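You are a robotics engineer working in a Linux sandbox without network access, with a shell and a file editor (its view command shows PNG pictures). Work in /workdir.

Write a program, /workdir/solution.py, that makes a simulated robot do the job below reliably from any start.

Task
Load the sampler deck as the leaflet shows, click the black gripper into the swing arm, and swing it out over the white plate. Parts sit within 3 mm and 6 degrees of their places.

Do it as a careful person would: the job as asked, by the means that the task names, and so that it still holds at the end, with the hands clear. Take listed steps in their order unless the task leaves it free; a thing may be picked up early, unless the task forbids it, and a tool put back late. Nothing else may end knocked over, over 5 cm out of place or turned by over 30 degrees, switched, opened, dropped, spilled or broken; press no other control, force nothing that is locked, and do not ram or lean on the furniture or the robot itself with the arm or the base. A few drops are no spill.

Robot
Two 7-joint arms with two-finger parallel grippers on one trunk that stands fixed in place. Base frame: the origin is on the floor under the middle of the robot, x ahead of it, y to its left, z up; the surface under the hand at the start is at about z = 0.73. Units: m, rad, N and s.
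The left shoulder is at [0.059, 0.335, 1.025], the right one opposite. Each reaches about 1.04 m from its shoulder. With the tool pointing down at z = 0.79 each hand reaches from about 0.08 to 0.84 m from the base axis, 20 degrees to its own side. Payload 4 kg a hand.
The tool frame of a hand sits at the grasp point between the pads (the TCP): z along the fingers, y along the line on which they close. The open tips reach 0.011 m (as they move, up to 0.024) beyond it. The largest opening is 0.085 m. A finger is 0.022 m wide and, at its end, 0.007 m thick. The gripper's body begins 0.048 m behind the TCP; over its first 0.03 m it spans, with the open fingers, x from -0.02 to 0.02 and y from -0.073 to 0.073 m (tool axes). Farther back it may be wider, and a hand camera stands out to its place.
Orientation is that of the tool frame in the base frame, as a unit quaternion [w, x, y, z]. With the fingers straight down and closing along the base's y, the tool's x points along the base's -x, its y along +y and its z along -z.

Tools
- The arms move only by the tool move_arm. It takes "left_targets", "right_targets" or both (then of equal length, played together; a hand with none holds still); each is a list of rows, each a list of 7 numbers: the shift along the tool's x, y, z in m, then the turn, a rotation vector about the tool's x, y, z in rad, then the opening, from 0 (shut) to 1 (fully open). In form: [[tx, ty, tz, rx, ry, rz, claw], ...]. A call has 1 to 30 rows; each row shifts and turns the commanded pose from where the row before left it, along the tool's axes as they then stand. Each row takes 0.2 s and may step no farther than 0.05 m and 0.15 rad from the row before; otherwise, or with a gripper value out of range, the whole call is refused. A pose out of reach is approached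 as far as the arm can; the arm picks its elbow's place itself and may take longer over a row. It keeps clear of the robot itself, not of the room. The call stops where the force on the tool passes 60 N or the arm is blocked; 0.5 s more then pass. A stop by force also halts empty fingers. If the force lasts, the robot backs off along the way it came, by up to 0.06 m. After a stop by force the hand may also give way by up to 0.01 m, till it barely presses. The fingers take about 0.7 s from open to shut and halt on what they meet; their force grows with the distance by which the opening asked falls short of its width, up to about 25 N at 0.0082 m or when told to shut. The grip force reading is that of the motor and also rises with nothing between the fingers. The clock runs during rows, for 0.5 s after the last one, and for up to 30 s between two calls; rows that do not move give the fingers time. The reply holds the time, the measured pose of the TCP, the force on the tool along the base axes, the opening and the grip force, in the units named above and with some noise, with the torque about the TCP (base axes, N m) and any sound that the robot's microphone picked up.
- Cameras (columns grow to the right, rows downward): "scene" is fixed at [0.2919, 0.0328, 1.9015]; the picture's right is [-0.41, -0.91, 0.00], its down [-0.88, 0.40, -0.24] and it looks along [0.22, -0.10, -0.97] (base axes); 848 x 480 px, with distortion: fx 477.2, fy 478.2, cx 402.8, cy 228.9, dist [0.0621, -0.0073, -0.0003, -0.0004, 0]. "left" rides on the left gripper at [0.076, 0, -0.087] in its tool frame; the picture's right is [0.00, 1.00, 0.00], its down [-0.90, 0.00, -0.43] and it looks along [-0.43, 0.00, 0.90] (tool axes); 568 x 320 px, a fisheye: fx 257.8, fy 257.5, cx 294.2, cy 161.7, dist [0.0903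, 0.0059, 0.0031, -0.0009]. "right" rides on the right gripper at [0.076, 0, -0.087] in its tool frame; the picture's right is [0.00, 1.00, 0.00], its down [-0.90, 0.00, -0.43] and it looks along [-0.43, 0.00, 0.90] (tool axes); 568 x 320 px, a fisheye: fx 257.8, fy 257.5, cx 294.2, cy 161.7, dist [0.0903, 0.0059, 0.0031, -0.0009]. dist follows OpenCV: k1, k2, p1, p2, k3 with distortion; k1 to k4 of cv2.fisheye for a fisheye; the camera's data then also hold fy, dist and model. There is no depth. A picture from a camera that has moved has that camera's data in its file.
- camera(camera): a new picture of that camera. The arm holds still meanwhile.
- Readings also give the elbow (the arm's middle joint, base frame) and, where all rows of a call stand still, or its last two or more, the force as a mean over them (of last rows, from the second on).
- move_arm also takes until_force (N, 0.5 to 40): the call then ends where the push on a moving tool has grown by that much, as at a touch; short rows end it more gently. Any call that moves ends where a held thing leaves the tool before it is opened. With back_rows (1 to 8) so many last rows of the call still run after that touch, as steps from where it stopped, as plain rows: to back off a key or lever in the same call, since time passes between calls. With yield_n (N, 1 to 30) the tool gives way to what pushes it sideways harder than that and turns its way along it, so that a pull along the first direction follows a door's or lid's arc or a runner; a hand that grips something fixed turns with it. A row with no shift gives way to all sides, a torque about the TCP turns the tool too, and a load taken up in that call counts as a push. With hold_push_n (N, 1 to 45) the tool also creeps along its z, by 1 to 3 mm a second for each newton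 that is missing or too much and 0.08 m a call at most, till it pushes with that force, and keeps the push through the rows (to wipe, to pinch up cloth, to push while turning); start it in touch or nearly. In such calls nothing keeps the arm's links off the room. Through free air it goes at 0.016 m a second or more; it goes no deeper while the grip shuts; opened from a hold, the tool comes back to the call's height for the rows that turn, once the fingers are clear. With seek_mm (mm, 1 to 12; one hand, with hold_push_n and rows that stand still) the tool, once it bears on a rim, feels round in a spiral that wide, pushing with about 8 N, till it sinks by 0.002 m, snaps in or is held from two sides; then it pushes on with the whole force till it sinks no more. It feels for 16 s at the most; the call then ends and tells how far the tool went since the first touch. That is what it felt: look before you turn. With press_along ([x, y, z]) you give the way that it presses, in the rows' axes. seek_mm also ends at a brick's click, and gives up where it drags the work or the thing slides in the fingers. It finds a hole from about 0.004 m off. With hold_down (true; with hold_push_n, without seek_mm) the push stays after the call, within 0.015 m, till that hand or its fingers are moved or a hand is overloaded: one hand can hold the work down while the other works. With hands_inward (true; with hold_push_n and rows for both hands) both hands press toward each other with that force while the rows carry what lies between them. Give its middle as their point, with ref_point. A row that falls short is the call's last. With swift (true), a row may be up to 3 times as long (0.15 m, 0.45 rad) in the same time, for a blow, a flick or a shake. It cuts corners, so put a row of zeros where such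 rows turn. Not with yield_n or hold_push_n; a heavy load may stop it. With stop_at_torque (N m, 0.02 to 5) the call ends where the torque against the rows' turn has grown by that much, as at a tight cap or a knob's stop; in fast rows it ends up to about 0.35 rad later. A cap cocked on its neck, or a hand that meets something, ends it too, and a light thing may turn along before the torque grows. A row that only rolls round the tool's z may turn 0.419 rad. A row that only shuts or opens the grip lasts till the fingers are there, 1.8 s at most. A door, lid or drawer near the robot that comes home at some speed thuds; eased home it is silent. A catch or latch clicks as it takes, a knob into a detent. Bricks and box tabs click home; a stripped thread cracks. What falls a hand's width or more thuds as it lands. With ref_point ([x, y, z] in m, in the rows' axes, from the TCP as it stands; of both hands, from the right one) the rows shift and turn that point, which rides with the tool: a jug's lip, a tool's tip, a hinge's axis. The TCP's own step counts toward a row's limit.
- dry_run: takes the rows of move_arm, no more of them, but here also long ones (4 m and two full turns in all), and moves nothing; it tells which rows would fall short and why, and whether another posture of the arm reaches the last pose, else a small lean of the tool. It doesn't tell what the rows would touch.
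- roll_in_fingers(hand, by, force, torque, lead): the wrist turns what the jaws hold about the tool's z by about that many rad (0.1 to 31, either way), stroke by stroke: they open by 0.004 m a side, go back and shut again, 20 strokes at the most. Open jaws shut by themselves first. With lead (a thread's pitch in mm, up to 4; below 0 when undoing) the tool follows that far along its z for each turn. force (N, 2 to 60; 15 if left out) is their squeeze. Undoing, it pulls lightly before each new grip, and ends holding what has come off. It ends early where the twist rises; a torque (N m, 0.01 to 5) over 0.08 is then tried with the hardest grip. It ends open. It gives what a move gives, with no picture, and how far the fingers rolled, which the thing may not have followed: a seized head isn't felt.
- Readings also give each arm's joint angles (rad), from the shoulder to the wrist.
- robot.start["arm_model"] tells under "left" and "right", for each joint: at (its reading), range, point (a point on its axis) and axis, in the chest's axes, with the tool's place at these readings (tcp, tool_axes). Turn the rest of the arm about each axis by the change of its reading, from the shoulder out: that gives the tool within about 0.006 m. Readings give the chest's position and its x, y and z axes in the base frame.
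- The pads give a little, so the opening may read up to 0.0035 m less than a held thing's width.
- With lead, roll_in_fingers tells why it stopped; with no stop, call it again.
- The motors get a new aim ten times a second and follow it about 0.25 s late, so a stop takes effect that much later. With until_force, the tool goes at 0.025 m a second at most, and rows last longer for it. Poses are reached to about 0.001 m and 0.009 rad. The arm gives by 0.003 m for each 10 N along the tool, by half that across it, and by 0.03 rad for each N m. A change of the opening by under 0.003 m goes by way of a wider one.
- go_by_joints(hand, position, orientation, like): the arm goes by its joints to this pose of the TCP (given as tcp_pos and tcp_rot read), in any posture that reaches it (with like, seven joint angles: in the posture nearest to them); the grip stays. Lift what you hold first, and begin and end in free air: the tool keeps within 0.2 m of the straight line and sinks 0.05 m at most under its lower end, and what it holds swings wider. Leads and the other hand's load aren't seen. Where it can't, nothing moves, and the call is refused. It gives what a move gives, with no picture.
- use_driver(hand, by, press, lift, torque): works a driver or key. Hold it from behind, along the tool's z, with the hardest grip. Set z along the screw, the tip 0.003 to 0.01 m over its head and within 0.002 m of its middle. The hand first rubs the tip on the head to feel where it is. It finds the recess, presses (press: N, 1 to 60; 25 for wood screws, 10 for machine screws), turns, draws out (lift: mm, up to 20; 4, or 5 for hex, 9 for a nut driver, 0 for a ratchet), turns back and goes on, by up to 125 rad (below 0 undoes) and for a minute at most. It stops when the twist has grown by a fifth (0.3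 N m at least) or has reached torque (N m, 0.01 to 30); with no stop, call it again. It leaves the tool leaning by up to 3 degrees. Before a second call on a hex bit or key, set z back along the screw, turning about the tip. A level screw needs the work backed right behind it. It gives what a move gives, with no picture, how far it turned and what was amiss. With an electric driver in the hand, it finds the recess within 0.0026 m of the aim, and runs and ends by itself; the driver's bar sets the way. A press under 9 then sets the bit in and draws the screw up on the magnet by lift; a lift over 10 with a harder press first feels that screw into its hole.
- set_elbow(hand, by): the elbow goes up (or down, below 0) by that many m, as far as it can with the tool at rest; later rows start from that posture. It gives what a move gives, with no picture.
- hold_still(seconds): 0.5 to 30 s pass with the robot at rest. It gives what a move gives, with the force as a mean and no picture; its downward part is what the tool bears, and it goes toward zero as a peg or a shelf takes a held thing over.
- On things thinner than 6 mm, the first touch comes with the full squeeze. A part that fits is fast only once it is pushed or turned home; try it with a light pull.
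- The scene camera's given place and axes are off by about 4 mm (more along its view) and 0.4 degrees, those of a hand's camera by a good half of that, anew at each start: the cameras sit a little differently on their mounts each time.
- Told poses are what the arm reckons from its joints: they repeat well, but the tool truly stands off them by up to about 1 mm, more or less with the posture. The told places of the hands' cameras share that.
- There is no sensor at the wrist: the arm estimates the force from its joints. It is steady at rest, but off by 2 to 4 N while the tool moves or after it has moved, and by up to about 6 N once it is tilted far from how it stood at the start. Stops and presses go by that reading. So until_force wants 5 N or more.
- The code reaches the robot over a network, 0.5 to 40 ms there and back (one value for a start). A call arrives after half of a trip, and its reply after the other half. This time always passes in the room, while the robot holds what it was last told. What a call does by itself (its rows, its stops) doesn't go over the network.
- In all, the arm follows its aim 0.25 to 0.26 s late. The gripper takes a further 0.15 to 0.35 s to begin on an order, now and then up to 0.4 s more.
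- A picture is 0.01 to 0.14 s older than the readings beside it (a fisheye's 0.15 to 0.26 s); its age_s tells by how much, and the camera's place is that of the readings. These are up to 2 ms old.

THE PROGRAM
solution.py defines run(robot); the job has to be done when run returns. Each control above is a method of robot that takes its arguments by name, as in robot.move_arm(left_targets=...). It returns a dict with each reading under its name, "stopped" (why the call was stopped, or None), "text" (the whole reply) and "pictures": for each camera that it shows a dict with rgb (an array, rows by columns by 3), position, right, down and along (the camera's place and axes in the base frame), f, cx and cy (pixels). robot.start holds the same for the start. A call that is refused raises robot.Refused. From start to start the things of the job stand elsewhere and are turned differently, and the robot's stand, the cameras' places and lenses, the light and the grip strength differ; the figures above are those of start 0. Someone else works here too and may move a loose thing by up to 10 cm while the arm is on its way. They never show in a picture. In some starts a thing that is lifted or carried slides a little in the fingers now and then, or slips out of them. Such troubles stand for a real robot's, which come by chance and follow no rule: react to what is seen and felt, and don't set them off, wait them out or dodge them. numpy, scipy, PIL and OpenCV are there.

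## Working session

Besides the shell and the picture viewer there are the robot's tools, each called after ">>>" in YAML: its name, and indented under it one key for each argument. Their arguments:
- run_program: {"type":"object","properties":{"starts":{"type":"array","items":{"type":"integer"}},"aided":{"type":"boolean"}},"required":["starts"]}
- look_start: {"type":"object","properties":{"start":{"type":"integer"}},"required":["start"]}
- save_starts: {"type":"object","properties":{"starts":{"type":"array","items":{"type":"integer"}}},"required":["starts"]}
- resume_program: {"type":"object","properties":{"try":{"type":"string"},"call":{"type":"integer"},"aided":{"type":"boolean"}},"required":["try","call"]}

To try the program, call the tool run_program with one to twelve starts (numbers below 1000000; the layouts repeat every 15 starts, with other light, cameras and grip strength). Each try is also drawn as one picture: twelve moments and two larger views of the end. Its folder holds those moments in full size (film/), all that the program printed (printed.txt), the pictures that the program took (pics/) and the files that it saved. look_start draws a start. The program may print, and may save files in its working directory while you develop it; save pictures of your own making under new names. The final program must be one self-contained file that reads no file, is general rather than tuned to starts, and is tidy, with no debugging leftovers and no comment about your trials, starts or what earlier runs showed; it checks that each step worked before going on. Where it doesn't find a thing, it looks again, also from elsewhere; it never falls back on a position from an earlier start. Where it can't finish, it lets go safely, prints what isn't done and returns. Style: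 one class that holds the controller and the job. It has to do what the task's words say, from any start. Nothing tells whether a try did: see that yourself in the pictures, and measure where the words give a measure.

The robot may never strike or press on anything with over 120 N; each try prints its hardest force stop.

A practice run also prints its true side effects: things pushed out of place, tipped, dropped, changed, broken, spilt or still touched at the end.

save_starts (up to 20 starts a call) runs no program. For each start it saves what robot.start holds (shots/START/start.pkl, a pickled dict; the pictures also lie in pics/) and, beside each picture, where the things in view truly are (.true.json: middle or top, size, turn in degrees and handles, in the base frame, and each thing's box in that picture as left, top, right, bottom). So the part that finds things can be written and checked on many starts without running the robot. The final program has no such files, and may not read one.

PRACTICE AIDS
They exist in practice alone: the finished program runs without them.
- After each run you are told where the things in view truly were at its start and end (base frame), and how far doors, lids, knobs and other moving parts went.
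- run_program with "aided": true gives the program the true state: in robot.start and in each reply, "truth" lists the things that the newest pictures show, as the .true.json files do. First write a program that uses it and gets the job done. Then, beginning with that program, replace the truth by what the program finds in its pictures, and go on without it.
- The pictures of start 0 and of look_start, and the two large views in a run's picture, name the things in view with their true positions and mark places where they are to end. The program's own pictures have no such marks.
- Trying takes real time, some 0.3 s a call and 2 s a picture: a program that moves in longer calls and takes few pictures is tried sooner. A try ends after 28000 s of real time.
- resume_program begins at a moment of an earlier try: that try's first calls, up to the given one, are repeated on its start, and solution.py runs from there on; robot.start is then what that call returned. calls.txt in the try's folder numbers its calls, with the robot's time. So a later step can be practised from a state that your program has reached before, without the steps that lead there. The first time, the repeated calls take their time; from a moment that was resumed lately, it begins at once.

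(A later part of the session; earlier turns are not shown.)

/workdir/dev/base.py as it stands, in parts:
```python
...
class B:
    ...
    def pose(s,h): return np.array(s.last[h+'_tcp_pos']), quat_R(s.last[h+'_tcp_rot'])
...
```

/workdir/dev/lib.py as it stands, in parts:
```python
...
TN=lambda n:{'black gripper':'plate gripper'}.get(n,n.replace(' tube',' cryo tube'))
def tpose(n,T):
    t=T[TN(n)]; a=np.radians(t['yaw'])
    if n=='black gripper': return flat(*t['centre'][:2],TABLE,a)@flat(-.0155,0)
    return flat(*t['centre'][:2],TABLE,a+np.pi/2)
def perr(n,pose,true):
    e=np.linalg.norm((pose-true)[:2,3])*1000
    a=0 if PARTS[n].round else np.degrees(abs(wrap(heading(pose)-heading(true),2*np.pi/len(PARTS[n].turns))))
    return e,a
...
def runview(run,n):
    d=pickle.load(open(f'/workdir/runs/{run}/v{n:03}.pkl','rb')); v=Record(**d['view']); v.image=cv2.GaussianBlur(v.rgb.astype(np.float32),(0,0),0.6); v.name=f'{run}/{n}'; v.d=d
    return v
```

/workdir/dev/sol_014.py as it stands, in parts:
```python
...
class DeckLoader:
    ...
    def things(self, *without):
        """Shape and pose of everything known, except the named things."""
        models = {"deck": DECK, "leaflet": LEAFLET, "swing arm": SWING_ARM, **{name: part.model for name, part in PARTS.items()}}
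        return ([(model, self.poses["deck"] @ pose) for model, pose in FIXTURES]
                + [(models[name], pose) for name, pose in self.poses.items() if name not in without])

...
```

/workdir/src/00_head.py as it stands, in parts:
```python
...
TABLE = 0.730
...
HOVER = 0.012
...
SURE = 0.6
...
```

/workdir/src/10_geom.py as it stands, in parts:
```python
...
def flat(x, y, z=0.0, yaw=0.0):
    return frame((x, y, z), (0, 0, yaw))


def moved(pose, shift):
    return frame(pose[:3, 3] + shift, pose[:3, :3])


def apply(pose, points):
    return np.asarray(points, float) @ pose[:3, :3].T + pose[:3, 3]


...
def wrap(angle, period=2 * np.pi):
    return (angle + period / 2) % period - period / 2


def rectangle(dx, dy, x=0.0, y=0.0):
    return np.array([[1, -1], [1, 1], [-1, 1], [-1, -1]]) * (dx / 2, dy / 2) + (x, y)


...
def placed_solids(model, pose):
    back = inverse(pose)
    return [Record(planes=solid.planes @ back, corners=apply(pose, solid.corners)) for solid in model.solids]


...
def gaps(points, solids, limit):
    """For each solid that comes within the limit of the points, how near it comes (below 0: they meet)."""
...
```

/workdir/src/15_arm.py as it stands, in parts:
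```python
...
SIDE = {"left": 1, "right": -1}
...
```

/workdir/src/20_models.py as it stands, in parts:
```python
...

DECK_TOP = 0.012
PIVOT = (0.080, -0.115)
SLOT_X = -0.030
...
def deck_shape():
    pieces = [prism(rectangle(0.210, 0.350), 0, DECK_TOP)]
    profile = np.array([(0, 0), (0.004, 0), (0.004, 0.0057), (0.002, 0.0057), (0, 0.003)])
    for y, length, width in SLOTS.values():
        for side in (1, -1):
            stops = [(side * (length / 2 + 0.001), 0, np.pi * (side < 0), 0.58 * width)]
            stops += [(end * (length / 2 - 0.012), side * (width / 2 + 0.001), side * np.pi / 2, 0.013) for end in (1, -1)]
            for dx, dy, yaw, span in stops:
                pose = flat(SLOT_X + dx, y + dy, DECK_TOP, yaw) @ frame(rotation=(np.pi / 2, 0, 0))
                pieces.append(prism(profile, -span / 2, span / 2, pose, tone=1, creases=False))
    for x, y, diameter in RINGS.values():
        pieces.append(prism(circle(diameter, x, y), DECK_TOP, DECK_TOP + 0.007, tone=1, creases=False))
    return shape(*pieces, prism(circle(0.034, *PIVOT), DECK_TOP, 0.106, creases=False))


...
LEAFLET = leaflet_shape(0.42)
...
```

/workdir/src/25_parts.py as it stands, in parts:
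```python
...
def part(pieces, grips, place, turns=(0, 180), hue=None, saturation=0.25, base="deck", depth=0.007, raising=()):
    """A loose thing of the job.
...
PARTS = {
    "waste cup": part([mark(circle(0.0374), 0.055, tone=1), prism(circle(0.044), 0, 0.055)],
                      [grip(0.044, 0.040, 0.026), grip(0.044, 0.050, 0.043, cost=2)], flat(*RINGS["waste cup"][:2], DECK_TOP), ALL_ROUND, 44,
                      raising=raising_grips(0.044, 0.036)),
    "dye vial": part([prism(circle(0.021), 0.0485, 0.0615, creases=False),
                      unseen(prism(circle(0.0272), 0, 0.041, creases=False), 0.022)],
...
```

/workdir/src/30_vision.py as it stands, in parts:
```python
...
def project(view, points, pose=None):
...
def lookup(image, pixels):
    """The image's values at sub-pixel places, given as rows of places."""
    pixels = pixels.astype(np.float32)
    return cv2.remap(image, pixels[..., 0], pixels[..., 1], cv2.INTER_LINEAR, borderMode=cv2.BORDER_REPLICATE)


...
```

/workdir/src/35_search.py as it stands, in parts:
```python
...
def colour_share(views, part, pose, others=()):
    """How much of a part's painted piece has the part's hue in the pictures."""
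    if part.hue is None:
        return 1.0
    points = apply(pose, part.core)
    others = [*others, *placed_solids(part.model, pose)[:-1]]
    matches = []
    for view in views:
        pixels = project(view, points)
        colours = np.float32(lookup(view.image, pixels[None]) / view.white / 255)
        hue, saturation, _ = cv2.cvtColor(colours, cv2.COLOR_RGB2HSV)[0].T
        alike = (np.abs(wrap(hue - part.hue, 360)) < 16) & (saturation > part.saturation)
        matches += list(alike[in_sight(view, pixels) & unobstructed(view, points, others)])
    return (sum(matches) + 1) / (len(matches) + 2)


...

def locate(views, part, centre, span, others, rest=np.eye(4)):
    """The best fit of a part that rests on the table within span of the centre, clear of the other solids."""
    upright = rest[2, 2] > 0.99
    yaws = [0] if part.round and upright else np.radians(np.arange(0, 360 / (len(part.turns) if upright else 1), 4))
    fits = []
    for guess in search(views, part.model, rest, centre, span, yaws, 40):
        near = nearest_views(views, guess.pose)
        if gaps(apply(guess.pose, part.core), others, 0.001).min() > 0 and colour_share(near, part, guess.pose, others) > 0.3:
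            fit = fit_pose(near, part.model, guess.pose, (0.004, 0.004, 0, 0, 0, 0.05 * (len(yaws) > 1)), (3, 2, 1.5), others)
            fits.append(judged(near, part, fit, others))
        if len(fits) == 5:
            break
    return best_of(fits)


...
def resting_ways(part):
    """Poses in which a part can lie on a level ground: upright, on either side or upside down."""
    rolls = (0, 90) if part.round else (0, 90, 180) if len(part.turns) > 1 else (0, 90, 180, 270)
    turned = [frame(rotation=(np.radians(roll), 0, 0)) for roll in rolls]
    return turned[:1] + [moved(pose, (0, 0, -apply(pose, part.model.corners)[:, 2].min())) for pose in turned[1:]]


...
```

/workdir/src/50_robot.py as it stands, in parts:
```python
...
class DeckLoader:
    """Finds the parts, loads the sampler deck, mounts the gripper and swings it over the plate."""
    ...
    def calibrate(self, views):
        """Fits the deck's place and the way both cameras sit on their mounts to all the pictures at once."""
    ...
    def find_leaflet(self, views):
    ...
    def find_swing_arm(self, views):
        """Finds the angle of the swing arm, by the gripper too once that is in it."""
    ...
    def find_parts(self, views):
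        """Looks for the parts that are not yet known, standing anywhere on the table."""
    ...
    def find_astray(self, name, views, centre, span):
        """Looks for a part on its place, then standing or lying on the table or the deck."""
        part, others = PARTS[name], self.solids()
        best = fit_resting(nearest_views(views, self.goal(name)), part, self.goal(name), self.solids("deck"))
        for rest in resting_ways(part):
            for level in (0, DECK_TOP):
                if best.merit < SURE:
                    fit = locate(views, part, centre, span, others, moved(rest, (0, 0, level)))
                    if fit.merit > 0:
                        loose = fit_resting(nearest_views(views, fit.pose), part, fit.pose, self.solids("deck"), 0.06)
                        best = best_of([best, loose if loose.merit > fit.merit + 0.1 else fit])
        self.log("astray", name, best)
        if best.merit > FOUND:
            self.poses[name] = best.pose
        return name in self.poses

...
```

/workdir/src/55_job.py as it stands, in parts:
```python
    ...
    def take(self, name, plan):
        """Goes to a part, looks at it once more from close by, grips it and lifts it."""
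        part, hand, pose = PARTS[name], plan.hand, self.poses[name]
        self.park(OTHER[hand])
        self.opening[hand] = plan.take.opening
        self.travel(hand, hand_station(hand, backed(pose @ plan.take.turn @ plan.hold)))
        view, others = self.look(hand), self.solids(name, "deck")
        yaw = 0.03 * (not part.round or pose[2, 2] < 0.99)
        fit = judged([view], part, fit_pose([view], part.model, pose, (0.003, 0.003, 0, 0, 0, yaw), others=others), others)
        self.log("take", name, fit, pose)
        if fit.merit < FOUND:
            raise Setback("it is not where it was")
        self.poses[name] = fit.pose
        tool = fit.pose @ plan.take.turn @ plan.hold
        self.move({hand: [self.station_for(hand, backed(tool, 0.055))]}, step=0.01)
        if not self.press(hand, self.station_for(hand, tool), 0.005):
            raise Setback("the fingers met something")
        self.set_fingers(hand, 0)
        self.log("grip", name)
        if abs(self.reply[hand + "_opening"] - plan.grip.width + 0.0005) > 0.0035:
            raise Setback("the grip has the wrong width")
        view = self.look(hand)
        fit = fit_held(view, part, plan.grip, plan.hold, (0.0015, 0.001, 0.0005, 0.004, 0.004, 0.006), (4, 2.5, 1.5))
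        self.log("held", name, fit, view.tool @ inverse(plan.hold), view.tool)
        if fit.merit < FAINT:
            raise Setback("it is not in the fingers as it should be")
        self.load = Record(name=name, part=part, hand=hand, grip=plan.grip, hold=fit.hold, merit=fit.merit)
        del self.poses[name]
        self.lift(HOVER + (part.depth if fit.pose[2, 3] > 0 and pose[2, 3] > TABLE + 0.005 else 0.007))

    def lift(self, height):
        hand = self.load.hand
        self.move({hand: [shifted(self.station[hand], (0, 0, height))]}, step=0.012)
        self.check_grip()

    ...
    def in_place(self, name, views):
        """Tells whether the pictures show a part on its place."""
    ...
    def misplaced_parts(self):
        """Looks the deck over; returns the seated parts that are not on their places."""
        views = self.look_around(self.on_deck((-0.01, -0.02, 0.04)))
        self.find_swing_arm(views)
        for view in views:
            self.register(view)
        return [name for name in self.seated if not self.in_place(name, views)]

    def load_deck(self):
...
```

```bash
cd /workdir && cat dev/pv.py dev/zv.py dev/lib.py; python dev/pv.py 016_start7 59 60 75 91 && echo ok
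```

```text
import sys; exec(open('/workdir/dev/lib.py').read())
run=sys.argv[1]; ims=[]
for n in sys.argv[2:]:
    v=runview(run,int(n)); im=v.rgb.copy(); cv2.putText(im,n,(3,14),0,.5,(255,255,0),1); ims.append(im)
save('/workdir/v/a.png',tile(ims,min(len(ims),2 if len(ims)<=4 else 3)))
import sys; exec(open('/workdir/dev/lib.py').read())
run=sys.argv[1]; x0,y0,w,h=map(int,sys.argv[2].split(',')); ims=[]
for n in sys.argv[3:]:
    v=runview(run,int(n)); k=400/h; im=cv2.resize(v.rgb[y0:y0+h,x0:x0+w],None,fx=k,fy=k,interpolation=cv2.INTER_CUBIC); cv2.putText(im,n,(3,14),0,.5,(255,255,0),1); ims.append(im)
save('/workdir/v/a.png',tile(ims,min(len(ims),max(1,int(1500/(w*400/h))))))
import sys,pickle,glob,json,os,time
exec(''.join(open(f).read() for f in sorted(glob.glob('/workdir/src/*.py'))))
np.set_printoptions(precision=4,suppress=True,linewidth=160)
def tool_of(r,h):
    q=r[h+'_tcp_rot']; return frame(r[h+'_tcp_pos'],Rotation.from_quat([*q[1:],q[0]]).as_matrix())
def loadv(f):
    d=pickle.load(open(f,'rb')); r=d['r']; p=d['pic']
    n=os.path.basename(f); h=d.get('hand') or ('left' if n[0] in 'th' else 'right')
    tool=make_view(p).told@inverse(frame([.0758,0,-.0865],[-0.3485,-0.3485,1.5428]))
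    v=make_view(p,h,tool,d.get('opening',OPEN)); v.truth={t['name']:t for t in d.get('truth') or []}; v.name=os.path.basename(f)[:-4]
    return v
def save(f,im): cv2.imwrite(f,np.ascontiguousarray(im[:,:,::-1]))
def overlay(v,items,sc=4,box=None,reach=2,size=None,mask=False):
    ms=[m for m in (match_edges(v,s,T,reach) for s,T in items) if m]
    uv=np.concatenate([m.target-m.offset[:,None]*m.across for m in ms]) if ms else np.array([[284,160.]])
    if size:
        c=(uv.min(0)+uv.max(0))/2; sc=min(size/(np.ptp(uv,axis=0).max()+16),10); o=c-size/sc/2; wh=(size,size)
    else: o=np.zeros(2); wh=(int(v.rgb.shape[1]*sc),int(v.rgb.shape[0]*sc))
    rgb=v.rgb.copy()
    if mask: rgb[~v.clear,0]=200
    im=cv2.warpAffine(rgb,np.float32([[sc,0,-o[0]*sc],[0,sc,-o[1]*sc]]),wh,flags=cv2.INTER_CUBIC)
    for m in ms:
        p=m.target-m.offset[:,None]*m.across
        for a,w,of in zip(p,m.weight,m.offset):
            cv2.circle(im,tuple(((a-o)*sc*16).astype(int)),18,(0,255,0) if w>.3 and abs(of)<.8 else (255,0,255),-1,cv2.LINE_AA,4)
    cv2.putText(im,getattr(v,'name',''),(3,14),0,.5,(255,255,0),1)
    return im
def tile(ims,cols):
    ims=list(ims)
    while len(ims)%cols: ims.append(ims[0]*0)
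    return np.vstack([np.hstack(ims[i:i+cols]) for i in range(0,len(ims),cols)])
def rectify(v,T,w,h,res):
    u=(np.arange(int(round(w/res)))+.5)*res-w/2; t=h/2-(np.arange(int(round(h/res)))+.5)*res
    P=apply(T,np.stack([*np.meshgrid(u,t),np.zeros((len(t),len(u)))],-1)); uv=project(v,P).astype(np.float32)
    return cv2.remap(v.rgb,uv[...,0],uv[...,1],cv2.INTER_CUBIC)
def grid(im,res,step=0.01):
    im=im.copy(); h,w=im.shape[:2]; ov=im.copy()
    for i in range(-80,81):
        c=(255,0,255) if i%5==0 else (0,255,255)
        x=int(round(w/2+i*step/res-.5)); y=int(round(h/2+i*step/res-.5))
        cv2.line(ov,(x,0),(x,h),c,1); cv2.line(ov,(0,y),(w,y),c,1)
    return cv2.addWeighted(im,0.7,ov,0.3,0)
MOUNTS=pickle.load(open('/workdir/dev/mounts.pkl','rb'))
def cal(f,s):
    v=loadv(f); m=MOUNTS[s][1][v.hand]; v.pose=v.told@frame(m[:3],m[3:]); return v
def loadset(s):
    d=pickle.load(open(f'/workdir/set/{s}.pkl','rb')); V=[]
    for i,(p,h,tool,op) in enumerate(d['rec']):
        v=make_view(p,h,tool,op); v.pose=v.told@d['mount'][h]; v.name=f'{s}/{i}'; V.append(v)
    return Record(views=V,truth=d['truth'],deck=d['deck'],mount=d['mount'],s=s)
def mosaic(V,T,w,h,res):
    u=(np.arange(int(round(w/res)))+.5)*res-w/2; t=h/2-(np.arange(int(round(h/res)))+.5)*res
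    P=apply(T,np.stack([*np.meshgrid(u,t),np.zeros((len(t),len(u)))],-1)); best=np.zeros(P.shape[:2]); im=np.zeros(P.shape,np.uint8)
    for v in V:
        uv=project(v,P); q=unit(v.pose[:3,3]-P)[...,2]*in_sight(v,uv); m=q>best; best[m]=q[m]; im[m]=lookup(v.rgb,uv)[m]
    return im
TN=lambda n:{'black gripper':'plate gripper'}.get(n,n.replace(' tube',' cryo tube'))
def tpose(n,T):
    t=T[TN(n)]; a=np.radians(t['yaw'])
    if n=='black gripper': return flat(*t['centre'][:2],TABLE,a)@flat(-.0155,0)
    return flat(*t['centre'][:2],TABLE,a+np.pi/2)
def perr(n,pose,true):
    e=np.linalg.norm((pose-true)[:2,3])*1000
    a=0 if PARTS[n].round else np.degrees(abs(wrap(heading(pose)-heading(true),2*np.pi/len(PARTS[n].turns))))
    return e,a
def balance(d):
    g=apply(d.deck,[(x,y,0) for x in np.arange(-.3,.13,.02) for y in np.arange(-.42,.45,.02) if abs(x)>.12 or abs(y)>.19])
    for h in SIDE:
        w=white_balance([v for v in d.views[:16] if v.hand==h],g)
        for v in d.views:
            if v.hand==h: v.white=w
    return d
def runview(run,n):
    d=pickle.load(open(f'/workdir/runs/{run}/v{n:03}.pkl','rb')); v=Record(**d['view']); v.image=cv2.GaussianBlur(v.rgb.astype(np.float32),(0,0),0.6); v.name=f'{run}/{n}'; v.d=d
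    return v
ok
```

View /workdir/v/a.png

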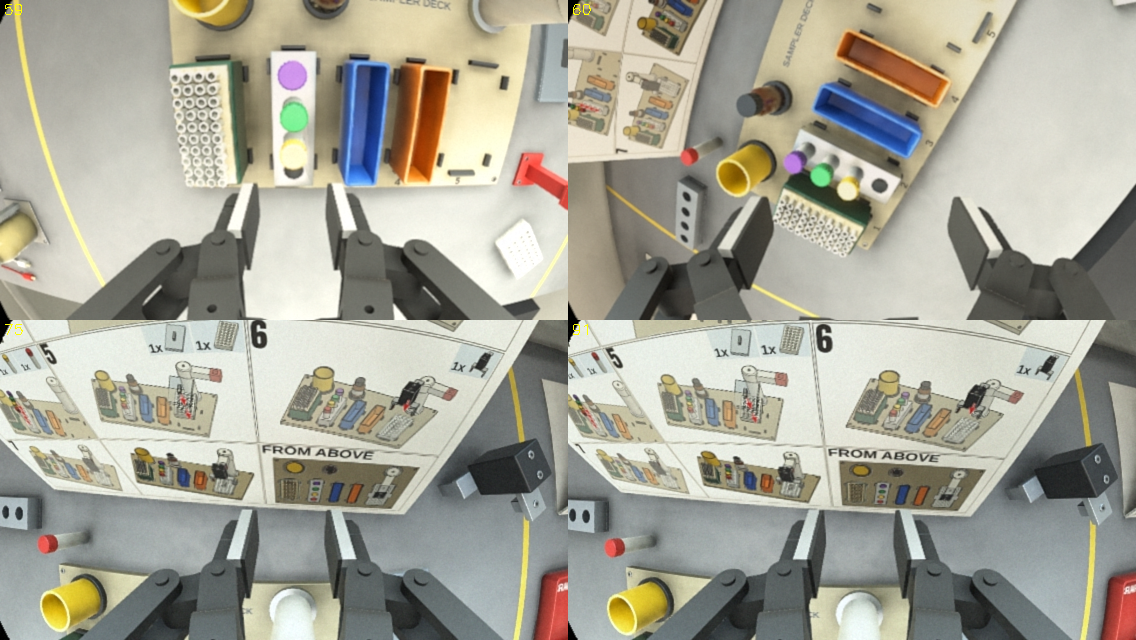

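```bash
cd /workdir && cat > dev/t10.py <<'EOF'
exec(open('/workdir/dev/lib.py').read())
run='016_start7'
for n in (59,60,61,62,135,136,137):
    v=runview(run,n); P=v.d['poses']
    g=P['tube block']@PARTS['yellow tube'].place
    pts=apply(g,PARTS['yellow tube'].core); px=project(v,pts); c=lookup(v.image,px[None])[0]
    hsv=cv2.cvtColor(np.float32(c[None]/v.white/255),cv2.COLOR_RGB2HSV)[0]
    print(n,v.hand,v.white,np.percentile(c,[10,50,90],axis=0).round().tolist(),np.percentile(hsv[:,:2],[10,50,90],axis=0).round(2).T.tolist())
v=runview(run,75); P=v.d['poses']
S=placed_solids(LEAFLET,P['leaflet'])
print(P['leaflet'][:3,3],P['deck'][:3,3])
for p in (P['yellow tube'],flat(.7895,-.0116,.73)):
    print(gaps(apply(p,PARTS['yellow tube'].core),S,.05),gaps(apply(p,PARTS['yellow tube'].points),S,.05))
# real parts' gaps to the leaflet in all runs
for r in sorted(glob.glob('/workdir/runs/01[456]*')):
    v=runview(r.split('/')[-1],17); P=v.d['poses']; S=placed_solids(LEAFLET,P['leaflet'])
    print(r[-10:],sorted((round(gaps(apply(P[n],PARTS[n].points),S,.1).min(),3),n) for n in PARTS if n in P)[:2])
EOF
python dev/t10.py; python dev/pv.py 016_start5 74 75 76; grep -h -A12 "= plate cover" runs/01[456]*/log.txt | grep -E "seat|align" | cut -c1-110
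```

```text
59 left [1.0196 1.0154 0.965 ] [[254.0, 252.0, 211.0], [255.0, 254.0, 215.0], [255.0, 255.0, 217.0]] [[57.72, 60.05, 61.69], [0.1, 0.11, 0.12]]
60 left [1.0196 1.0154 0.965 ] [[241.0, 226.0, 138.0], [245.0, 239.0, 204.0], [246.0, 240.0, 207.0]] [[49.23, 50.65, 52.34], [0.11, 0.12, 0.4]]
61 left [1.0196 1.0154 0.965 ] [[238.0, 232.0, 152.0], [239.0, 233.0, 201.0], [240.0, 234.0, 203.0]] [[49.05, 50.19, 55.35], [0.1, 0.11, 0.33]]
62 left [1.0196 1.0154 0.965 ] [[234.0, 217.0, 127.0], [243.0, 237.0, 210.0], [245.0, 239.0, 212.0]] [[45.68, 47.35, 49.91], [0.08, 0.09, 0.43]]
135 right [0.9619 1.018  1.0203] [[232.0, 240.0, 225.0], [234.0, 242.0, 228.0], [236.0, 243.0, 230.0]] [[40.91, 43.31, 46.28], [0.07, 0.08, 0.09]]
136 right [0.9619 1.018  1.0203] [[224.0, 231.0, 147.0], [226.0, 234.0, 222.0], [228.0, 236.0, 225.0]] [[40.12, 45.02, 55.32], [0.06, 0.07, 0.39]]
137 right [0.9619 1.018  1.0203] [[215.0, 207.0, 97.0], [229.0, 237.0, 217.0], [231.0, 238.0, 223.0]] [[45.26, 48.54, 52.11], [0.08, 0.11, 0.57]]
[ 0.7607 -0.0289  0.73  ] [ 0.5751 -0.01    0.73  ]
[0.0038 0.05  ] [-0.0216  0.05  ]
[0.0017 0.05  ] [-0.0187  0.05  ]
014_start0 [(np.float64(0.025), 'plate cover'), (np.float64(0.048), 'waste cup')]
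014_start1 [(np.float64(0.024), 'purple tube'), (np.float64(0.025), 'green tube')]
014_start2 [(np.float64(0.039), 'plate cover'), (np.float64(0.058), 'waste cup')]
014_start3 [(np.float64(0.02), 'yellow tube'), (np.float64(0.035), 'plate cover')]
015_start1 [(np.float64(0.024), 'purple tube'), (np.float64(0.025), 'green tube')]
015_start4 [(np.float64(0.015), 'blue trough'), (np.float64(0.032), 'purple tube')]
016_start5 [(np.float64(0.025), 'assay plate'), (np.float64(0.026), 'green tube')]
016_start6 [(np.float64(0.04), 'plate cover'), (np.float64(0.043), 'green tube')]
016_start7 [(np.float64(0.04), 'red tube'), (np.float64(0.041), 'black gripper')]
016_start8 [(np.float64(0.023), 'yellow tube'), (np.float64(0.043), 'waste cup')]
[194 348s] align [0.7, 0.3, -0.0, 0.7, -0.4, 5.6] reg [-0.9, -0.2, 0.3] [0.0, -0.1, -0.0]
[196 351s] seat [0.4, -0.5, -0.6, -0.7, -3.9, 4.2] F[-1.1, 0.0, 1.1] op0.0319 g24.6
[198 373s] align [-0.6, -0.0, 0.0, 0.8, 3.4, -0.7] reg [0.4, -0.1, 0.6] [0.0, 0.2, -0.1]
[200 376s] seat [0.6, 0.1, 1.8, 1.2, 4.6, -1.1] F[-1.2, -0.3, 5.6] op0.008 g19.6
[214 385s] align [-1.1, -0.3, -0.8, -0.7, 1.6, 2.5] reg [0.7, -0.0, 0.9] [0.0, 0.1, -0.1]
[216 388s] seat [-0.2, -0.4, -0.5, -1.3, 0.8, 7.2] F[-1.1, -2.2, 0.9] op0.008 g40.0
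[231 426s] align [1.9, 0.3, -1.8, 0.4, 6.8, -10.2] reg [-0.4, -0.8, 0.8] [0.1, 0.1, -0.0]
[234 430s] seat [1.0, 0.1, 5.9, -0.4, -5.4, -2.5] F[0.9, 3.2, 0.6] op0.032 g21.5
[239 434s] align [1.3, 0.7, -0.1, -1.0, -3.4, -7.5] reg [-0.5, -0.6, 0.9] [0.2, 0.0, 0.0]
[241 437s] seat [-0.1, -0.1, 1.3, 1.0, 3.4, 1.8] F[1.3, 3.6, 4.0] op0.032 g20.6
[206 378s] align [-0.3, 0.0, -0.1, -3.1, -2.4, -4.1] reg [0.5, -0.0, 0.3] [0.2, 0.1, -0.1]
[208 381s] seat [0.5, 0.3, 1.1, 3.1, 4.4, -1.9] F[-1.4, -1.5, 4.3] op0.0591 g36.9
[194 357s] align [1.3, 0.4, -1.3, -2.7, 2.3, 2.7] reg [-0.4, -0.3, 1.0] [0.1, 0.1, -0.0]
[196 360s] seat [-0.0, 0.2, 2.3, 2.7, -5.1, 3.0] F[0.4, 0.4, 6.8] op0.032 g35.8
[191 347s] align [1.2, 0.2, -0.4, -5.8, 3.3, 0.9] reg [-0.4, -0.3, 0.9] [0.1, -0.0, 0.1]
[194 352s] seat [0.4, -0.1, 8.2, -1.3, 0.2, 2.0] F[-0.1, -0.5, 1.3] op0.032 g35.0
[199 356s] align [1.0, 0.1, -0.7, -6.9, 1.3, -0.2] reg [-0.4, -0.4, 1.0] [0.1, -0.0, 0.2]
[202 360s] seat [0.9, 0.3, 8.5, -1.6, -0.5, 0.2] F[-0.2, -1.1, 2.0] op0.032 g34.1
[338 570s] align [1.0, 0.4, -1.4, -6.2, 8.0, -3.7] reg [-0.3, -0.1, 1.1] [0.1, 0.1, 0.1]
[341 574s] seat [0.4, 0.3, 2.4, -2.3, 4.0, 0.9] F[-0.2, -3.8, 6.0] op0.0319 g41.2
[194 350s] align [0.2, -1.2, -1.7, 0.6, 2.4, 4.0] reg [-0.2, 1.1, 0.9] [-0.2, 0.1, -0.1]
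[196 354s] seat [0.6, -0.1, 1.7, -6.3, 0.9, 1.6] F[-1.4, -2.0, 6.6] op0.0319 g30.6
```

View /workdir/v/a.png

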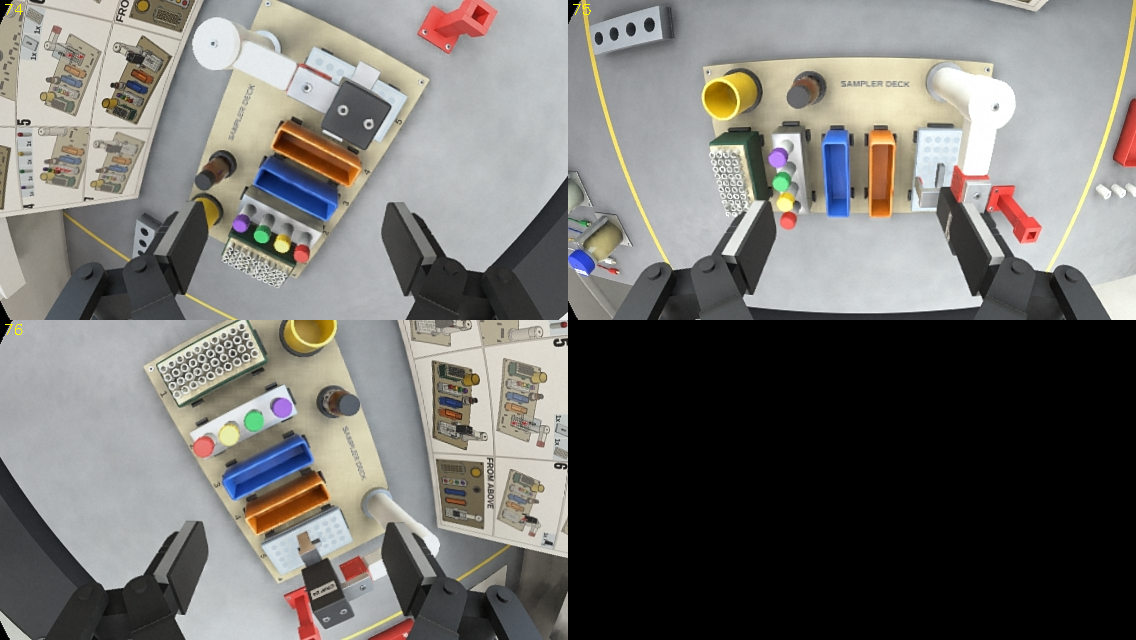

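```bash
cd /workdir && python - <<'EOF'
import re
def sub(f,a,b):
    s=open(f).read(); assert s.count(a)==1,(f,a,s.count(a)); open(f,'w').write(s.replace(a,b))
sub('src/35_search.py','''    """How much of a part's painted piece has the part's hue in the pictures."""''','''    """How much of a part's painted piece has the part's hue in the pictures; what glare has paled counts half."""''')
sub('src/35_search.py','''        hue, saturation, _ = cv2.cvtColor(colours, cv2.COLOR_RGB2HSV)[0].T
        alike = (np.abs(wrap(hue - part.hue, 360)) < 16) & (saturation > part.saturation)
''','''        hue, saturation, value = cv2.cvtColor(colours, cv2.COLOR_RGB2HSV)[0].T
        paled = (value > 0.85) & (saturation > 0.04)
        alike = (np.abs(wrap(hue - part.hue, 360)) < 17) * np.where(saturation > part.saturation, 1, paled / 2)
''')
sub('src/35_search.py','''        if gaps(apply(guess.pose, part.core), others, 0.001).min() > 0 and colour_share(near, part, guess.pose, others) > 0.3:
''','''        if has_room(part, guess.pose, others) and colour_share(near, part, guess.pose, others) > 0.3:
''')
sub('src/35_search.py','''def locate(views''','''def has_room(part, pose, solids):
    """Tells whether a part could be at a pose without reaching into other things."""
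    core, outline = (gaps(apply(pose, points), solids, 0.001).min() for points in (part.core, part.points))
    return core > 0 and outline > -0.005


def locate(views''')
sub('src/50_robot.py','''        for rest in resting_ways(part):
            for level in (0, DECK_TOP):
                if best.merit < SURE:
                    fit = locate(views, part, centre, span, others, moved(rest, (0, 0, level)))
''','''        for rest in resting_ways(part):
            for level, area in ((0, (centre, span)), (DECK_TOP, (self.poses["deck"][:2, 3], DECK_SIZE / 2))):
                if best.merit < SURE:
                    fit = locate(views, part, *area, others, moved(rest, (0, 0, level)))
''')
sub('src/20_models.py','''DECK_TOP = 0.012
''','''DECK_SIZE = np.array([0.210, 0.350])
DECK_TOP = 0.012
''')
sub('src/20_models.py','rectangle(0.210, 0.350)','rectangle(*DECK_SIZE)')
sub('src/55_job.py','''        return [name for name in self.seated if not self.in_place(name, views)]
''','''        good = [name for name in self.seated if self.in_place(name, views)]
        good += [PARTS[name].base for name in good]
        return [name for name in self.seated if name not in good]
''')
sub('src/55_job.py','''        self.lift(HOVER + (part.depth if fit.pose[2, 3] > 0 and pose[2, 3] > TABLE + 0.005 else 0.007))
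''','''        self.lift(HOVER + (part.depth if pose[2, 3] > TABLE + 0.005 else 0.007))
''')
EOF
cat > dev/t11.py <<'EOF'
# initial search replay on run folders: merits and errors
exec(open('/workdir/dev/lib.py').read())
class R: start={h+'_joint angles':[0]*7 for h in SIDE}
for r in sys.argv[1:]:
  for d in sorted(glob.glob(f'/workdir/runs/{r}*')):
    run=d.split('/')[-1]; V=[runview(run,n) for n in range(1,17)]; ref=runview(run,17); T=ref.d['truth']
    s=DeckLoader.__new__(DeckLoader); s.poses={'deck':ref.d['poses']['deck']}; s.seated=[]; s.white={}; M={}
    s.log=lambda k,n,t:M.__setitem__(n,t[-4:])
    s.calibrate(V); s.find_leaflet(V); s.find_swing_arm(V); t0=time.time(); s.find_parts(V)
    T=V[-1].d['truth']
    print(run,'%.0fs'%(time.time()-t0),[(n[:7],M[n],'%.0f'%perr(n,s.poses[n],tpose(n,T))[0] if n in s.poses and TN(n) in T else '?') for n in PARTS if float(M[n])<.55 or n not in s.poses or (TN(n) in T and perr(n,s.poses[n],tpose(n,T))[0]>2.5)])
EOF
./build.sh dev/hooks.py; time python dev/t11.py 015 016
```

```text
1493 solution.py
015_start1 16s [('plate c', '0.41', '1')]
015_start4 16s [('orange ', '0.54', '1')]
016_start5 15s []
016_start6 15s []
016_start7 15s [('blue tr', '0.54', '1')]
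016_start8 14s [('blue tr', '0.49', '2'), ('tip rac', '0.49', '1')]
real	1m40.797s
user	1m35.578s
sys	0m6.745s
```

>>> run_program:
  starts: [39,40,41,42,43,44]
  aided: true

```text
start 39: the program ran to its end; ended at 453 s after 240 calls; force stops 0; side effects: none; picture: runs/017_start39/film.png
truly, at the start (base frame, m): tip rack middle [0.368, 0.121, 0.757], turned -71.0 degrees; tube block middle [0.616, 0.373, 0.745], turned 177.0 degrees; blue trough middle [0.448, 0.299, 0.751], turned 19.0 degrees; orange trough middle [0.786, 0.457, 0.751], turned 138.0 degrees; assay plate middle [0.583, -0.295, 0.739], turned -74.0 degrees; plate cover middle [0.647, -0.199, 0.741], turned -85.0 degrees; dye vial middle [0.367, -0.298, 0.761], turned 27.0 degrees; waste cup middle [0.824, -0.259, 0.757], turned -82.0 degrees; red cryo tube middle [0.696, 0.14, 0.762], turned 127.0 degrees; yellow cryo tube middle [0.528, 0.281, 0.762], turned 143.0 degrees; green cryo tube middle [0.859, 0.286, 0.762], turned 169.0 degrees; purple cryo tube middle [0.634, 0.233, 0.762], turned 41.0 degrees; plate gripper middle [0.38, -0.122, 0.782], turned -73.0 degrees; swing arm middle [0.655, -0.1, 0.849], turned to 0.0 degrees (shut 0.0, open 90.0); cryo tube stand middle [0.74, 0.325, 0.742], turned -90.0 degrees; green fitting middle [0.398, 0.63, 0.736], turned 0.0 degrees
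truly, at the end (base frame, m): tip rack middle [0.545, 0.175, 0.769], turned 90.0 degrees; tube block middle [0.545, 0.107, 0.757], turned -90.0 degrees; blue trough middle [0.545, 0.05, 0.763], turned 90.0 degrees; orange trough middle [0.545, -0.001, 0.763], turned 90.0 degrees; assay plate middle [0.545, -0.075, 0.751], turned 90.0 degrees; plate cover middle [0.546, -0.075, 0.763], turned -90.0 degrees; dye vial middle [0.647, 0.08, 0.773], turned 161.0 degrees; waste cup middle [0.647, 0.165, 0.77], turned -113.0 degrees; red cryo tube middle [0.504, 0.107, 0.778], turned 157.0 degrees; yellow cryo tube middle [0.531, 0.107, 0.778], turned -146.0 degrees; green cryo tube middle [0.558, 0.106, 0.778], turned -176.0 degrees; purple cryo tube middle [0.585, 0.107, 0.778], turned 86.0 degrees; plate gripper middle [0.56, -0.075, 0.832], turned 0.0 degrees; green fitting middle [0.398, 0.63, 0.736], turned 0.0 degrees; blue fitting middle [0.361, 0.618, 0.736], turned 0.0 degrees; roller middle [0.495, -0.485, 0.742], turned -90.0 degrees
truly, parts that move: swing arm turns from 0 (shut) to 90 (open) degrees: 0 at the start, 0 to 90 on the way, 90 at the end
The deck is loaded and the gripper is swung out over the plate.

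start 40: the program ran to its end; ended at 532 s after 303 calls; force stops 0; side effects: none; picture: runs/017_start40/film.png
truly, at the start (base frame, m): tip rack middle [0.5, 0.181, 0.757], turned 40.0 degrees; tube block middle [0.407, -0.03, 0.745], turned -2.0 degrees; blue trough middle [0.752, 0.263, 0.751], turned 89.0 degrees; orange trough middle [0.603, 0.102, 0.751], turned -178.0 degrees; assay plate middle [0.752, -0.493, 0.739], turned -105.0 degrees; plate cover middle [0.901, -0.475, 0.741], turned 10.0 degrees; dye vial middle [0.52, -0.49, 0.761], turned -151.0 degrees; waste cup middle [0.689, -0.391, 0.757], turned -14.0 degrees; red cryo tube middle [0.479, -0.063, 0.762], turned -52.0 degrees; yellow cryo tube middle [0.965, 0.161, 0.762], turned -171.0 degrees; green cryo tube middle [0.717, 0.203, 0.762], turned -75.0 degrees; purple cryo tube middle [0.759, 0.154, 0.762], turned 122.0 degrees; plate gripper middle [0.47, -0.143, 0.782], turned 105.0 degrees; blue fitting middle [0.461, 0.418, 0.736], turned 0.0 degrees; white fitting middle [0.387, 0.418, 0.736], turned 0.0 degrees; yellow fitting middle [0.424, 0.43, 0.736], turned 0.0 degrees
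truly, at the end (base frame, m): tip rack middle [0.645, -0.025, 0.769], turned -90.0 degrees; tube block middle [0.645, -0.094, 0.757], turned 90.0 degrees; blue trough middle [0.645, -0.15, 0.763], turned 90.0 degrees; orange trough middle [0.645, -0.202, 0.763], turned 90.0 degrees; assay plate middle [0.752, -0.493, 0.739], turned -105.0 degrees; plate cover middle [0.901, -0.475, 0.741], turned 10.0 degrees; dye vial middle [0.747, -0.12, 0.773], turned -121.0 degrees; waste cup middle [0.747, -0.035, 0.77], turned 16.0 degrees; red cryo tube middle [0.479, -0.063, 0.762], turned -52.0 degrees; yellow cryo tube middle [0.473, -0.281, 0.738], turned -120.0 degrees; green cryo tube middle [0.658, -0.094, 0.778], turned -1.0 degrees; purple cryo tube middle [0.685, -0.095, 0.778], turned 152.0 degrees; plate gripper middle [0.47, -0.143, 0.782], turned 105.0 degrees; yellow fitting middle [0.424, 0.43, 0.736], turned 0.0 degrees; red fitting middle [0.35, 0.43, 0.736], turned 0.0 degrees; white fitting middle [0.387, 0.418, 0.736], turned 0.0 degrees
truly, parts that move: swing arm turns from 0 (shut) to 90 (open) degrees: 0 at the start, 0 to 0 on the way, 0 at the end
Stopped: the yellow tube would not go to its place. Not done: yellow tube, red tube, assay plate, plate cover, black gripper, swinging the arm out.

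start 41: the program ran to its end; ended at 412 s after 229 calls; force stops 0; side effects: none; picture: runs/017_start41/film.png
truly, at the start (base frame, m): tip rack middle [0.623, 0.186, 0.757], turned -41.0 degrees; tube block middle [0.491, 0.152, 0.745], turned -87.0 degrees; blue trough middle [0.291, -0.05, 0.751], turned 1.0 degrees; orange trough middle [0.551, 0.321, 0.751], turned -99.0 degrees; assay plate middle [0.393, -0.173, 0.739], turned -6.0 degrees; plate cover middle [0.567, -0.372, 0.741], turned -96.0 degrees; dye vial middle [0.871, -0.453, 0.761], turned -68.0 degrees; waste cup middle [0.746, -0.532, 0.757], turned 160.0 degrees; red cryo tube middle [0.813, 0.17, 0.762], turned 152.0 degrees; yellow cryo tube middle [0.708, -0.101, 0.762], turned -106.0 degrees; green cryo tube middle [0.806, 0.248, 0.762], turned -3.0 degrees; purple cryo tube middle [0.714, -0.051, 0.762], turned -123.0 degrees; plate gripper middle [0.646, -0.46, 0.782], turned -94.0 degrees; swing arm middle [0.655, -0.25, 0.849], turned to 0.0 degrees (shut 0.0, open 90.0); roller middle [0.495, -0.551, 0.742], turned -90.0 degrees; roller middle [0.495, -0.593, 0.742], turned -90.0 degrees
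truly, at the end (base frame, m): tip rack middle [0.545, 0.025, 0.769], turned 90.0 degrees; tube block middle [0.545, -0.044, 0.757], turned -90.0 degrees; blue trough middle [0.545, -0.1, 0.763], turned -90.0 degrees; orange trough middle [0.545, -0.152, 0.763], turned -90.0 degrees; assay plate middle [0.393, -0.173, 0.739], turned -6.0 degrees; plate cover middle [0.567, -0.372, 0.741], turned -96.0 degrees; dye vial middle [0.647, -0.07, 0.773], turned -8.0 degrees; waste cup middle [0.647, 0.015, 0.77], turned -170.0 degrees; red cryo tube middle [0.813, 0.17, 0.762], turned 152.0 degrees; yellow cryo tube middle [0.544, -0.014, 0.751], turned -90.0 degrees; green cryo tube middle [0.558, -0.044, 0.778], turned -11.0 degrees; purple cryo tube middle [0.586, -0.044, 0.778], turned -79.0 degrees; plate gripper middle [0.646, -0.46, 0.782], turned -94.0 degrees; roller middle [0.495, -0.551, 0.742], turned -90.0 degrees; roller middle [0.495, -0.593, 0.742], turned -90.0 degrees; green fitting middle [0.398, 0.48, 0.736], turned 0.0 degrees
truly, parts that move: swing arm turns from 0 (shut) to 90 (open) degrees: 0 at the start, 0 to 0 on the way, 0 at the end
Stopped: the yellow tube can't be gripped where it is. Not done: yellow tube, red tube, assay plate, plate cover, black gripper, swinging the arm out.

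start 42: the program ran to its end; ended at 465 s after 263 calls; force stops 0; side effects: none; picture: runs/017_start42/film.png
truly, at the start (base frame, m): tip rack middle [0.37, 0.151, 0.757], turned 28.0 degrees; tube block middle [0.363, -0.05, 0.745], turned 38.0 degrees; blue trough middle [0.558, 0.055, 0.751], turned -93.0 degrees; orange trough middle [0.54, 0.221, 0.751], turned -108.0 degrees; assay plate middle [0.39, -0.263, 0.739], turned 110.0 degrees; plate cover middle [0.635, -0.412, 0.741], turned -97.0 degrees; dye vial middle [0.728, -0.292, 0.761], turned 32.0 degrees; waste cup middle [0.755, -0.524, 0.757], turned 32.0 degrees; red cryo tube middle [0.648, 0.221, 0.762], turned -179.0 degrees; yellow cryo tube middle [0.721, 0.269, 0.762], turned 141.0 degrees; green cryo tube middle [0.464, 0.111, 0.762], turned 174.0 degrees; purple cryo tube middle [0.681, 0.084, 0.762], turned 138.0 degrees; plate gripper middle [0.597, -0.518, 0.782], turned -139.0 degrees; swing arm middle [0.655, -0.3, 0.849], turned to 0.0 degrees (shut 0.0, open 90.0); blue fitting middle [0.361, 0.418, 0.736], turned 0.0 degrees; green fitting middle [0.398, 0.43, 0.736], turned 0.0 degrees
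truly, at the end (base frame, m): tip rack middle [0.545, -0.025, 0.769], turned 90.0 degrees; tube block middle [0.545, -0.094, 0.757], turned 90.0 degrees; blue trough middle [0.545, -0.15, 0.763], turned -90.0 degrees; orange trough middle [0.545, -0.202, 0.763], turned 90.0 degrees; assay plate middle [0.545, -0.275, 0.751], turned -90.0 degrees; plate cover middle [0.545, -0.275, 0.763], turned -90.0 degrees; dye vial middle [0.647, -0.119, 0.773], turned 92.0 degrees; waste cup middle [0.647, -0.035, 0.77], turned 76.0 degrees; red cryo tube middle [0.505, -0.094, 0.778], turned -90.0 degrees; yellow cryo tube middle [0.532, -0.094, 0.778], turned 141.0 degrees; green cryo tube middle [0.559, -0.093, 0.778], turned -125.0 degrees; purple cryo tube middle [0.586, -0.094, 0.778], turned 63.0 degrees; plate gripper middle [0.56, -0.274, 0.832], turned -1.0 degrees; roller middle [0.495, -0.601, 0.742], turned -90.0 degrees; roller middle [0.495, -0.643, 0.742], turned -90.0 degrees; green fitting middle [0.398, 0.43, 0.736], turned 0.0 degrees
truly, parts that move: swing arm turns from 0 (shut) to 90 (open) degrees: 0 at the start, 0 to 90 on the way, 90 at the end
The deck is loaded and the gripper is swung out over the plate.

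start 43: the program ran to its end; ended at 461 s after 268 calls; force stops 0; side effects: none; picture: runs/017_start43/film.png
truly, at the start (base frame, m): tip rack middle [0.417, 0.267, 0.757], turned -141.0 degrees; tube block middle [0.373, -0.079, 0.745], turned -36.0 degrees; blue trough middle [0.392, 0.14, 0.751], turned 125.0 degrees; orange trough middle [0.742, 0.365, 0.751], turned 57.0 degrees; assay plate middle [0.387, -0.344, 0.739], turned 100.0 degrees; plate cover middle [0.568, -0.385, 0.741], turned -107.0 degrees; dye vial middle [0.552, -0.294, 0.761], turned -40.0 degrees; waste cup middle [0.835, -0.378, 0.757], turned -91.0 degrees; red cryo tube middle [0.594, 0.242, 0.762], turned 149.0 degrees; yellow cryo tube middle [0.545, 0.279, 0.762], turned 96.0 degrees; green cryo tube middle [0.55, 0.169, 0.762], turned 162.0 degrees; purple cryo tube middle [0.856, 0.217, 0.762], turned -124.0 degrees; plate gripper middle [0.46, -0.211, 0.782], turned 49.0 degrees; swing arm middle [0.655, -0.2, 0.849], turned to 0.0 degrees (shut 0.0, open 90.0); cryo tube stand middle [0.74, 0.225, 0.742], turned -90.0 degrees; green fitting middle [0.398, 0.53, 0.736], turned 0.0 degrees
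truly, at the end (base frame, m): tip rack middle [0.545, 0.075, 0.769], turned -90.0 degrees; tube block middle [0.545, 0.006, 0.757], turned 90.0 degrees; blue trough middle [0.545, -0.05, 0.763], turned -90.0 degrees; orange trough middle [0.545, -0.102, 0.763], turned 90.0 degrees; assay plate middle [0.545, -0.175, 0.751], turned -90.0 degrees; plate cover middle [0.546, -0.175, 0.763], turned -90.0 degrees; dye vial middle [0.647, -0.02, 0.773], turned 5.0 degrees; waste cup middle [0.648, 0.065, 0.77], turned -91.0 degrees; red cryo tube middle [0.505, 0.006, 0.778], turned 179.0 degrees; yellow cryo tube middle [0.531, 0.006, 0.778], turned -159.0 degrees; green cryo tube middle [0.558, 0.006, 0.778], turned -104.0 degrees; purple cryo tube middle [0.586, 0.006, 0.778], turned 176.0 degrees; plate gripper middle [0.56, -0.175, 0.832], turned 0.0 degrees; green fitting middle [0.398, 0.53, 0.736], turned 0.0 degrees; blue fitting middle [0.361, 0.518, 0.736], turned 0.0 degrees; roller middle [0.495, -0.543, 0.742], turned -90.0 degrees
truly, parts that move: swing arm turns from 0 (shut) to 90 (open) degrees: 0 at the start, 0 to 90 on the way, 90 at the end
The deck is loaded and the gripper is swung out over the plate.

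start 44: the program ran to its end; ended at 442 s after 238 calls; force stops 0; side effects: none; picture: runs/017_start44/film.png
truly, at the start (base frame, m): tip rack middle [0.543, 0.124, 0.757], turned 95.0 degrees; tube block middle [0.373, 0.007, 0.745], turned -169.0 degrees; blue trough middle [0.632, 0.287, 0.751], turned -122.0 degrees; orange trough middle [0.363, 0.232, 0.751], turned 74.0 degrees; assay plate middle [0.528, -0.501, 0.739], turned -137.0 degrees; plate cover middle [0.591, -0.39, 0.741], turned -86.0 degrees; dye vial middle [0.717, -0.313, 0.761], turned 160.0 degrees; waste cup middle [0.715, -0.496, 0.757], turned -168.0 degrees; red cryo tube middle [0.3, 0.031, 0.762], turned 140.0 degrees; yellow cryo tube middle [0.629, 0.15, 0.762], turned 3.0 degrees; green cryo tube middle [0.516, 0.222, 0.762], turned 167.0 degrees; purple cryo tube middle [0.439, -0.06, 0.762], turned -172.0 degrees; plate gripper middle [0.383, -0.147, 0.782], turned 109.0 degrees; swing arm middle [0.655, -0.3, 0.849], turned to 0.0 degrees (shut 0.0, open 90.0); deck leaflet middle [0.851, -0.18, 0.863], turned -91.0 degrees
truly, at the end (base frame, m): tip rack middle [0.545, -0.025, 0.769], turned 90.0 degrees; tube block middle [0.545, -0.094, 0.757], turned 90.0 degrees; blue trough middle [0.545, -0.15, 0.763], turned -90.0 degrees; orange trough middle [0.545, -0.202, 0.763], turned -90.0 degrees; assay plate middle [0.545, -0.275, 0.751], turned -90.0 degrees; plate cover middle [0.546, -0.274, 0.763], turned -90.0 degrees; dye vial middle [0.647, -0.12, 0.773], turned -65.0 degrees; waste cup middle [0.646, -0.035, 0.77], turned -167.0 degrees; red cryo tube middle [0.504, -0.094, 0.778], turned -129.0 degrees; yellow cryo tube middle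 [0.531, -0.094, 0.778], turned 109.0 degrees; green cryo tube middle [0.559, -0.094, 0.778], turned 78.0 degrees; purple cryo tube middle [0.585, -0.094, 0.778], turned 173.0 degrees; plate gripper middle [0.56, -0.275, 0.832], turned 0.0 degrees; roller middle [0.495, -0.601, 0.742], turned -90.0 degrees; roller middle [0.495, -0.643, 0.742], turned -90.0 degrees; green fitting middle [0.398, 0.43, 0.736], turned 0.0 degrees
truly, parts that move: swing arm turns from 0 (shut) to 90 (open) degrees: 0 at the start, 0 to 90 on the way, 90 at the end
The deck is loaded and the gripper is swung out over the plate.
```

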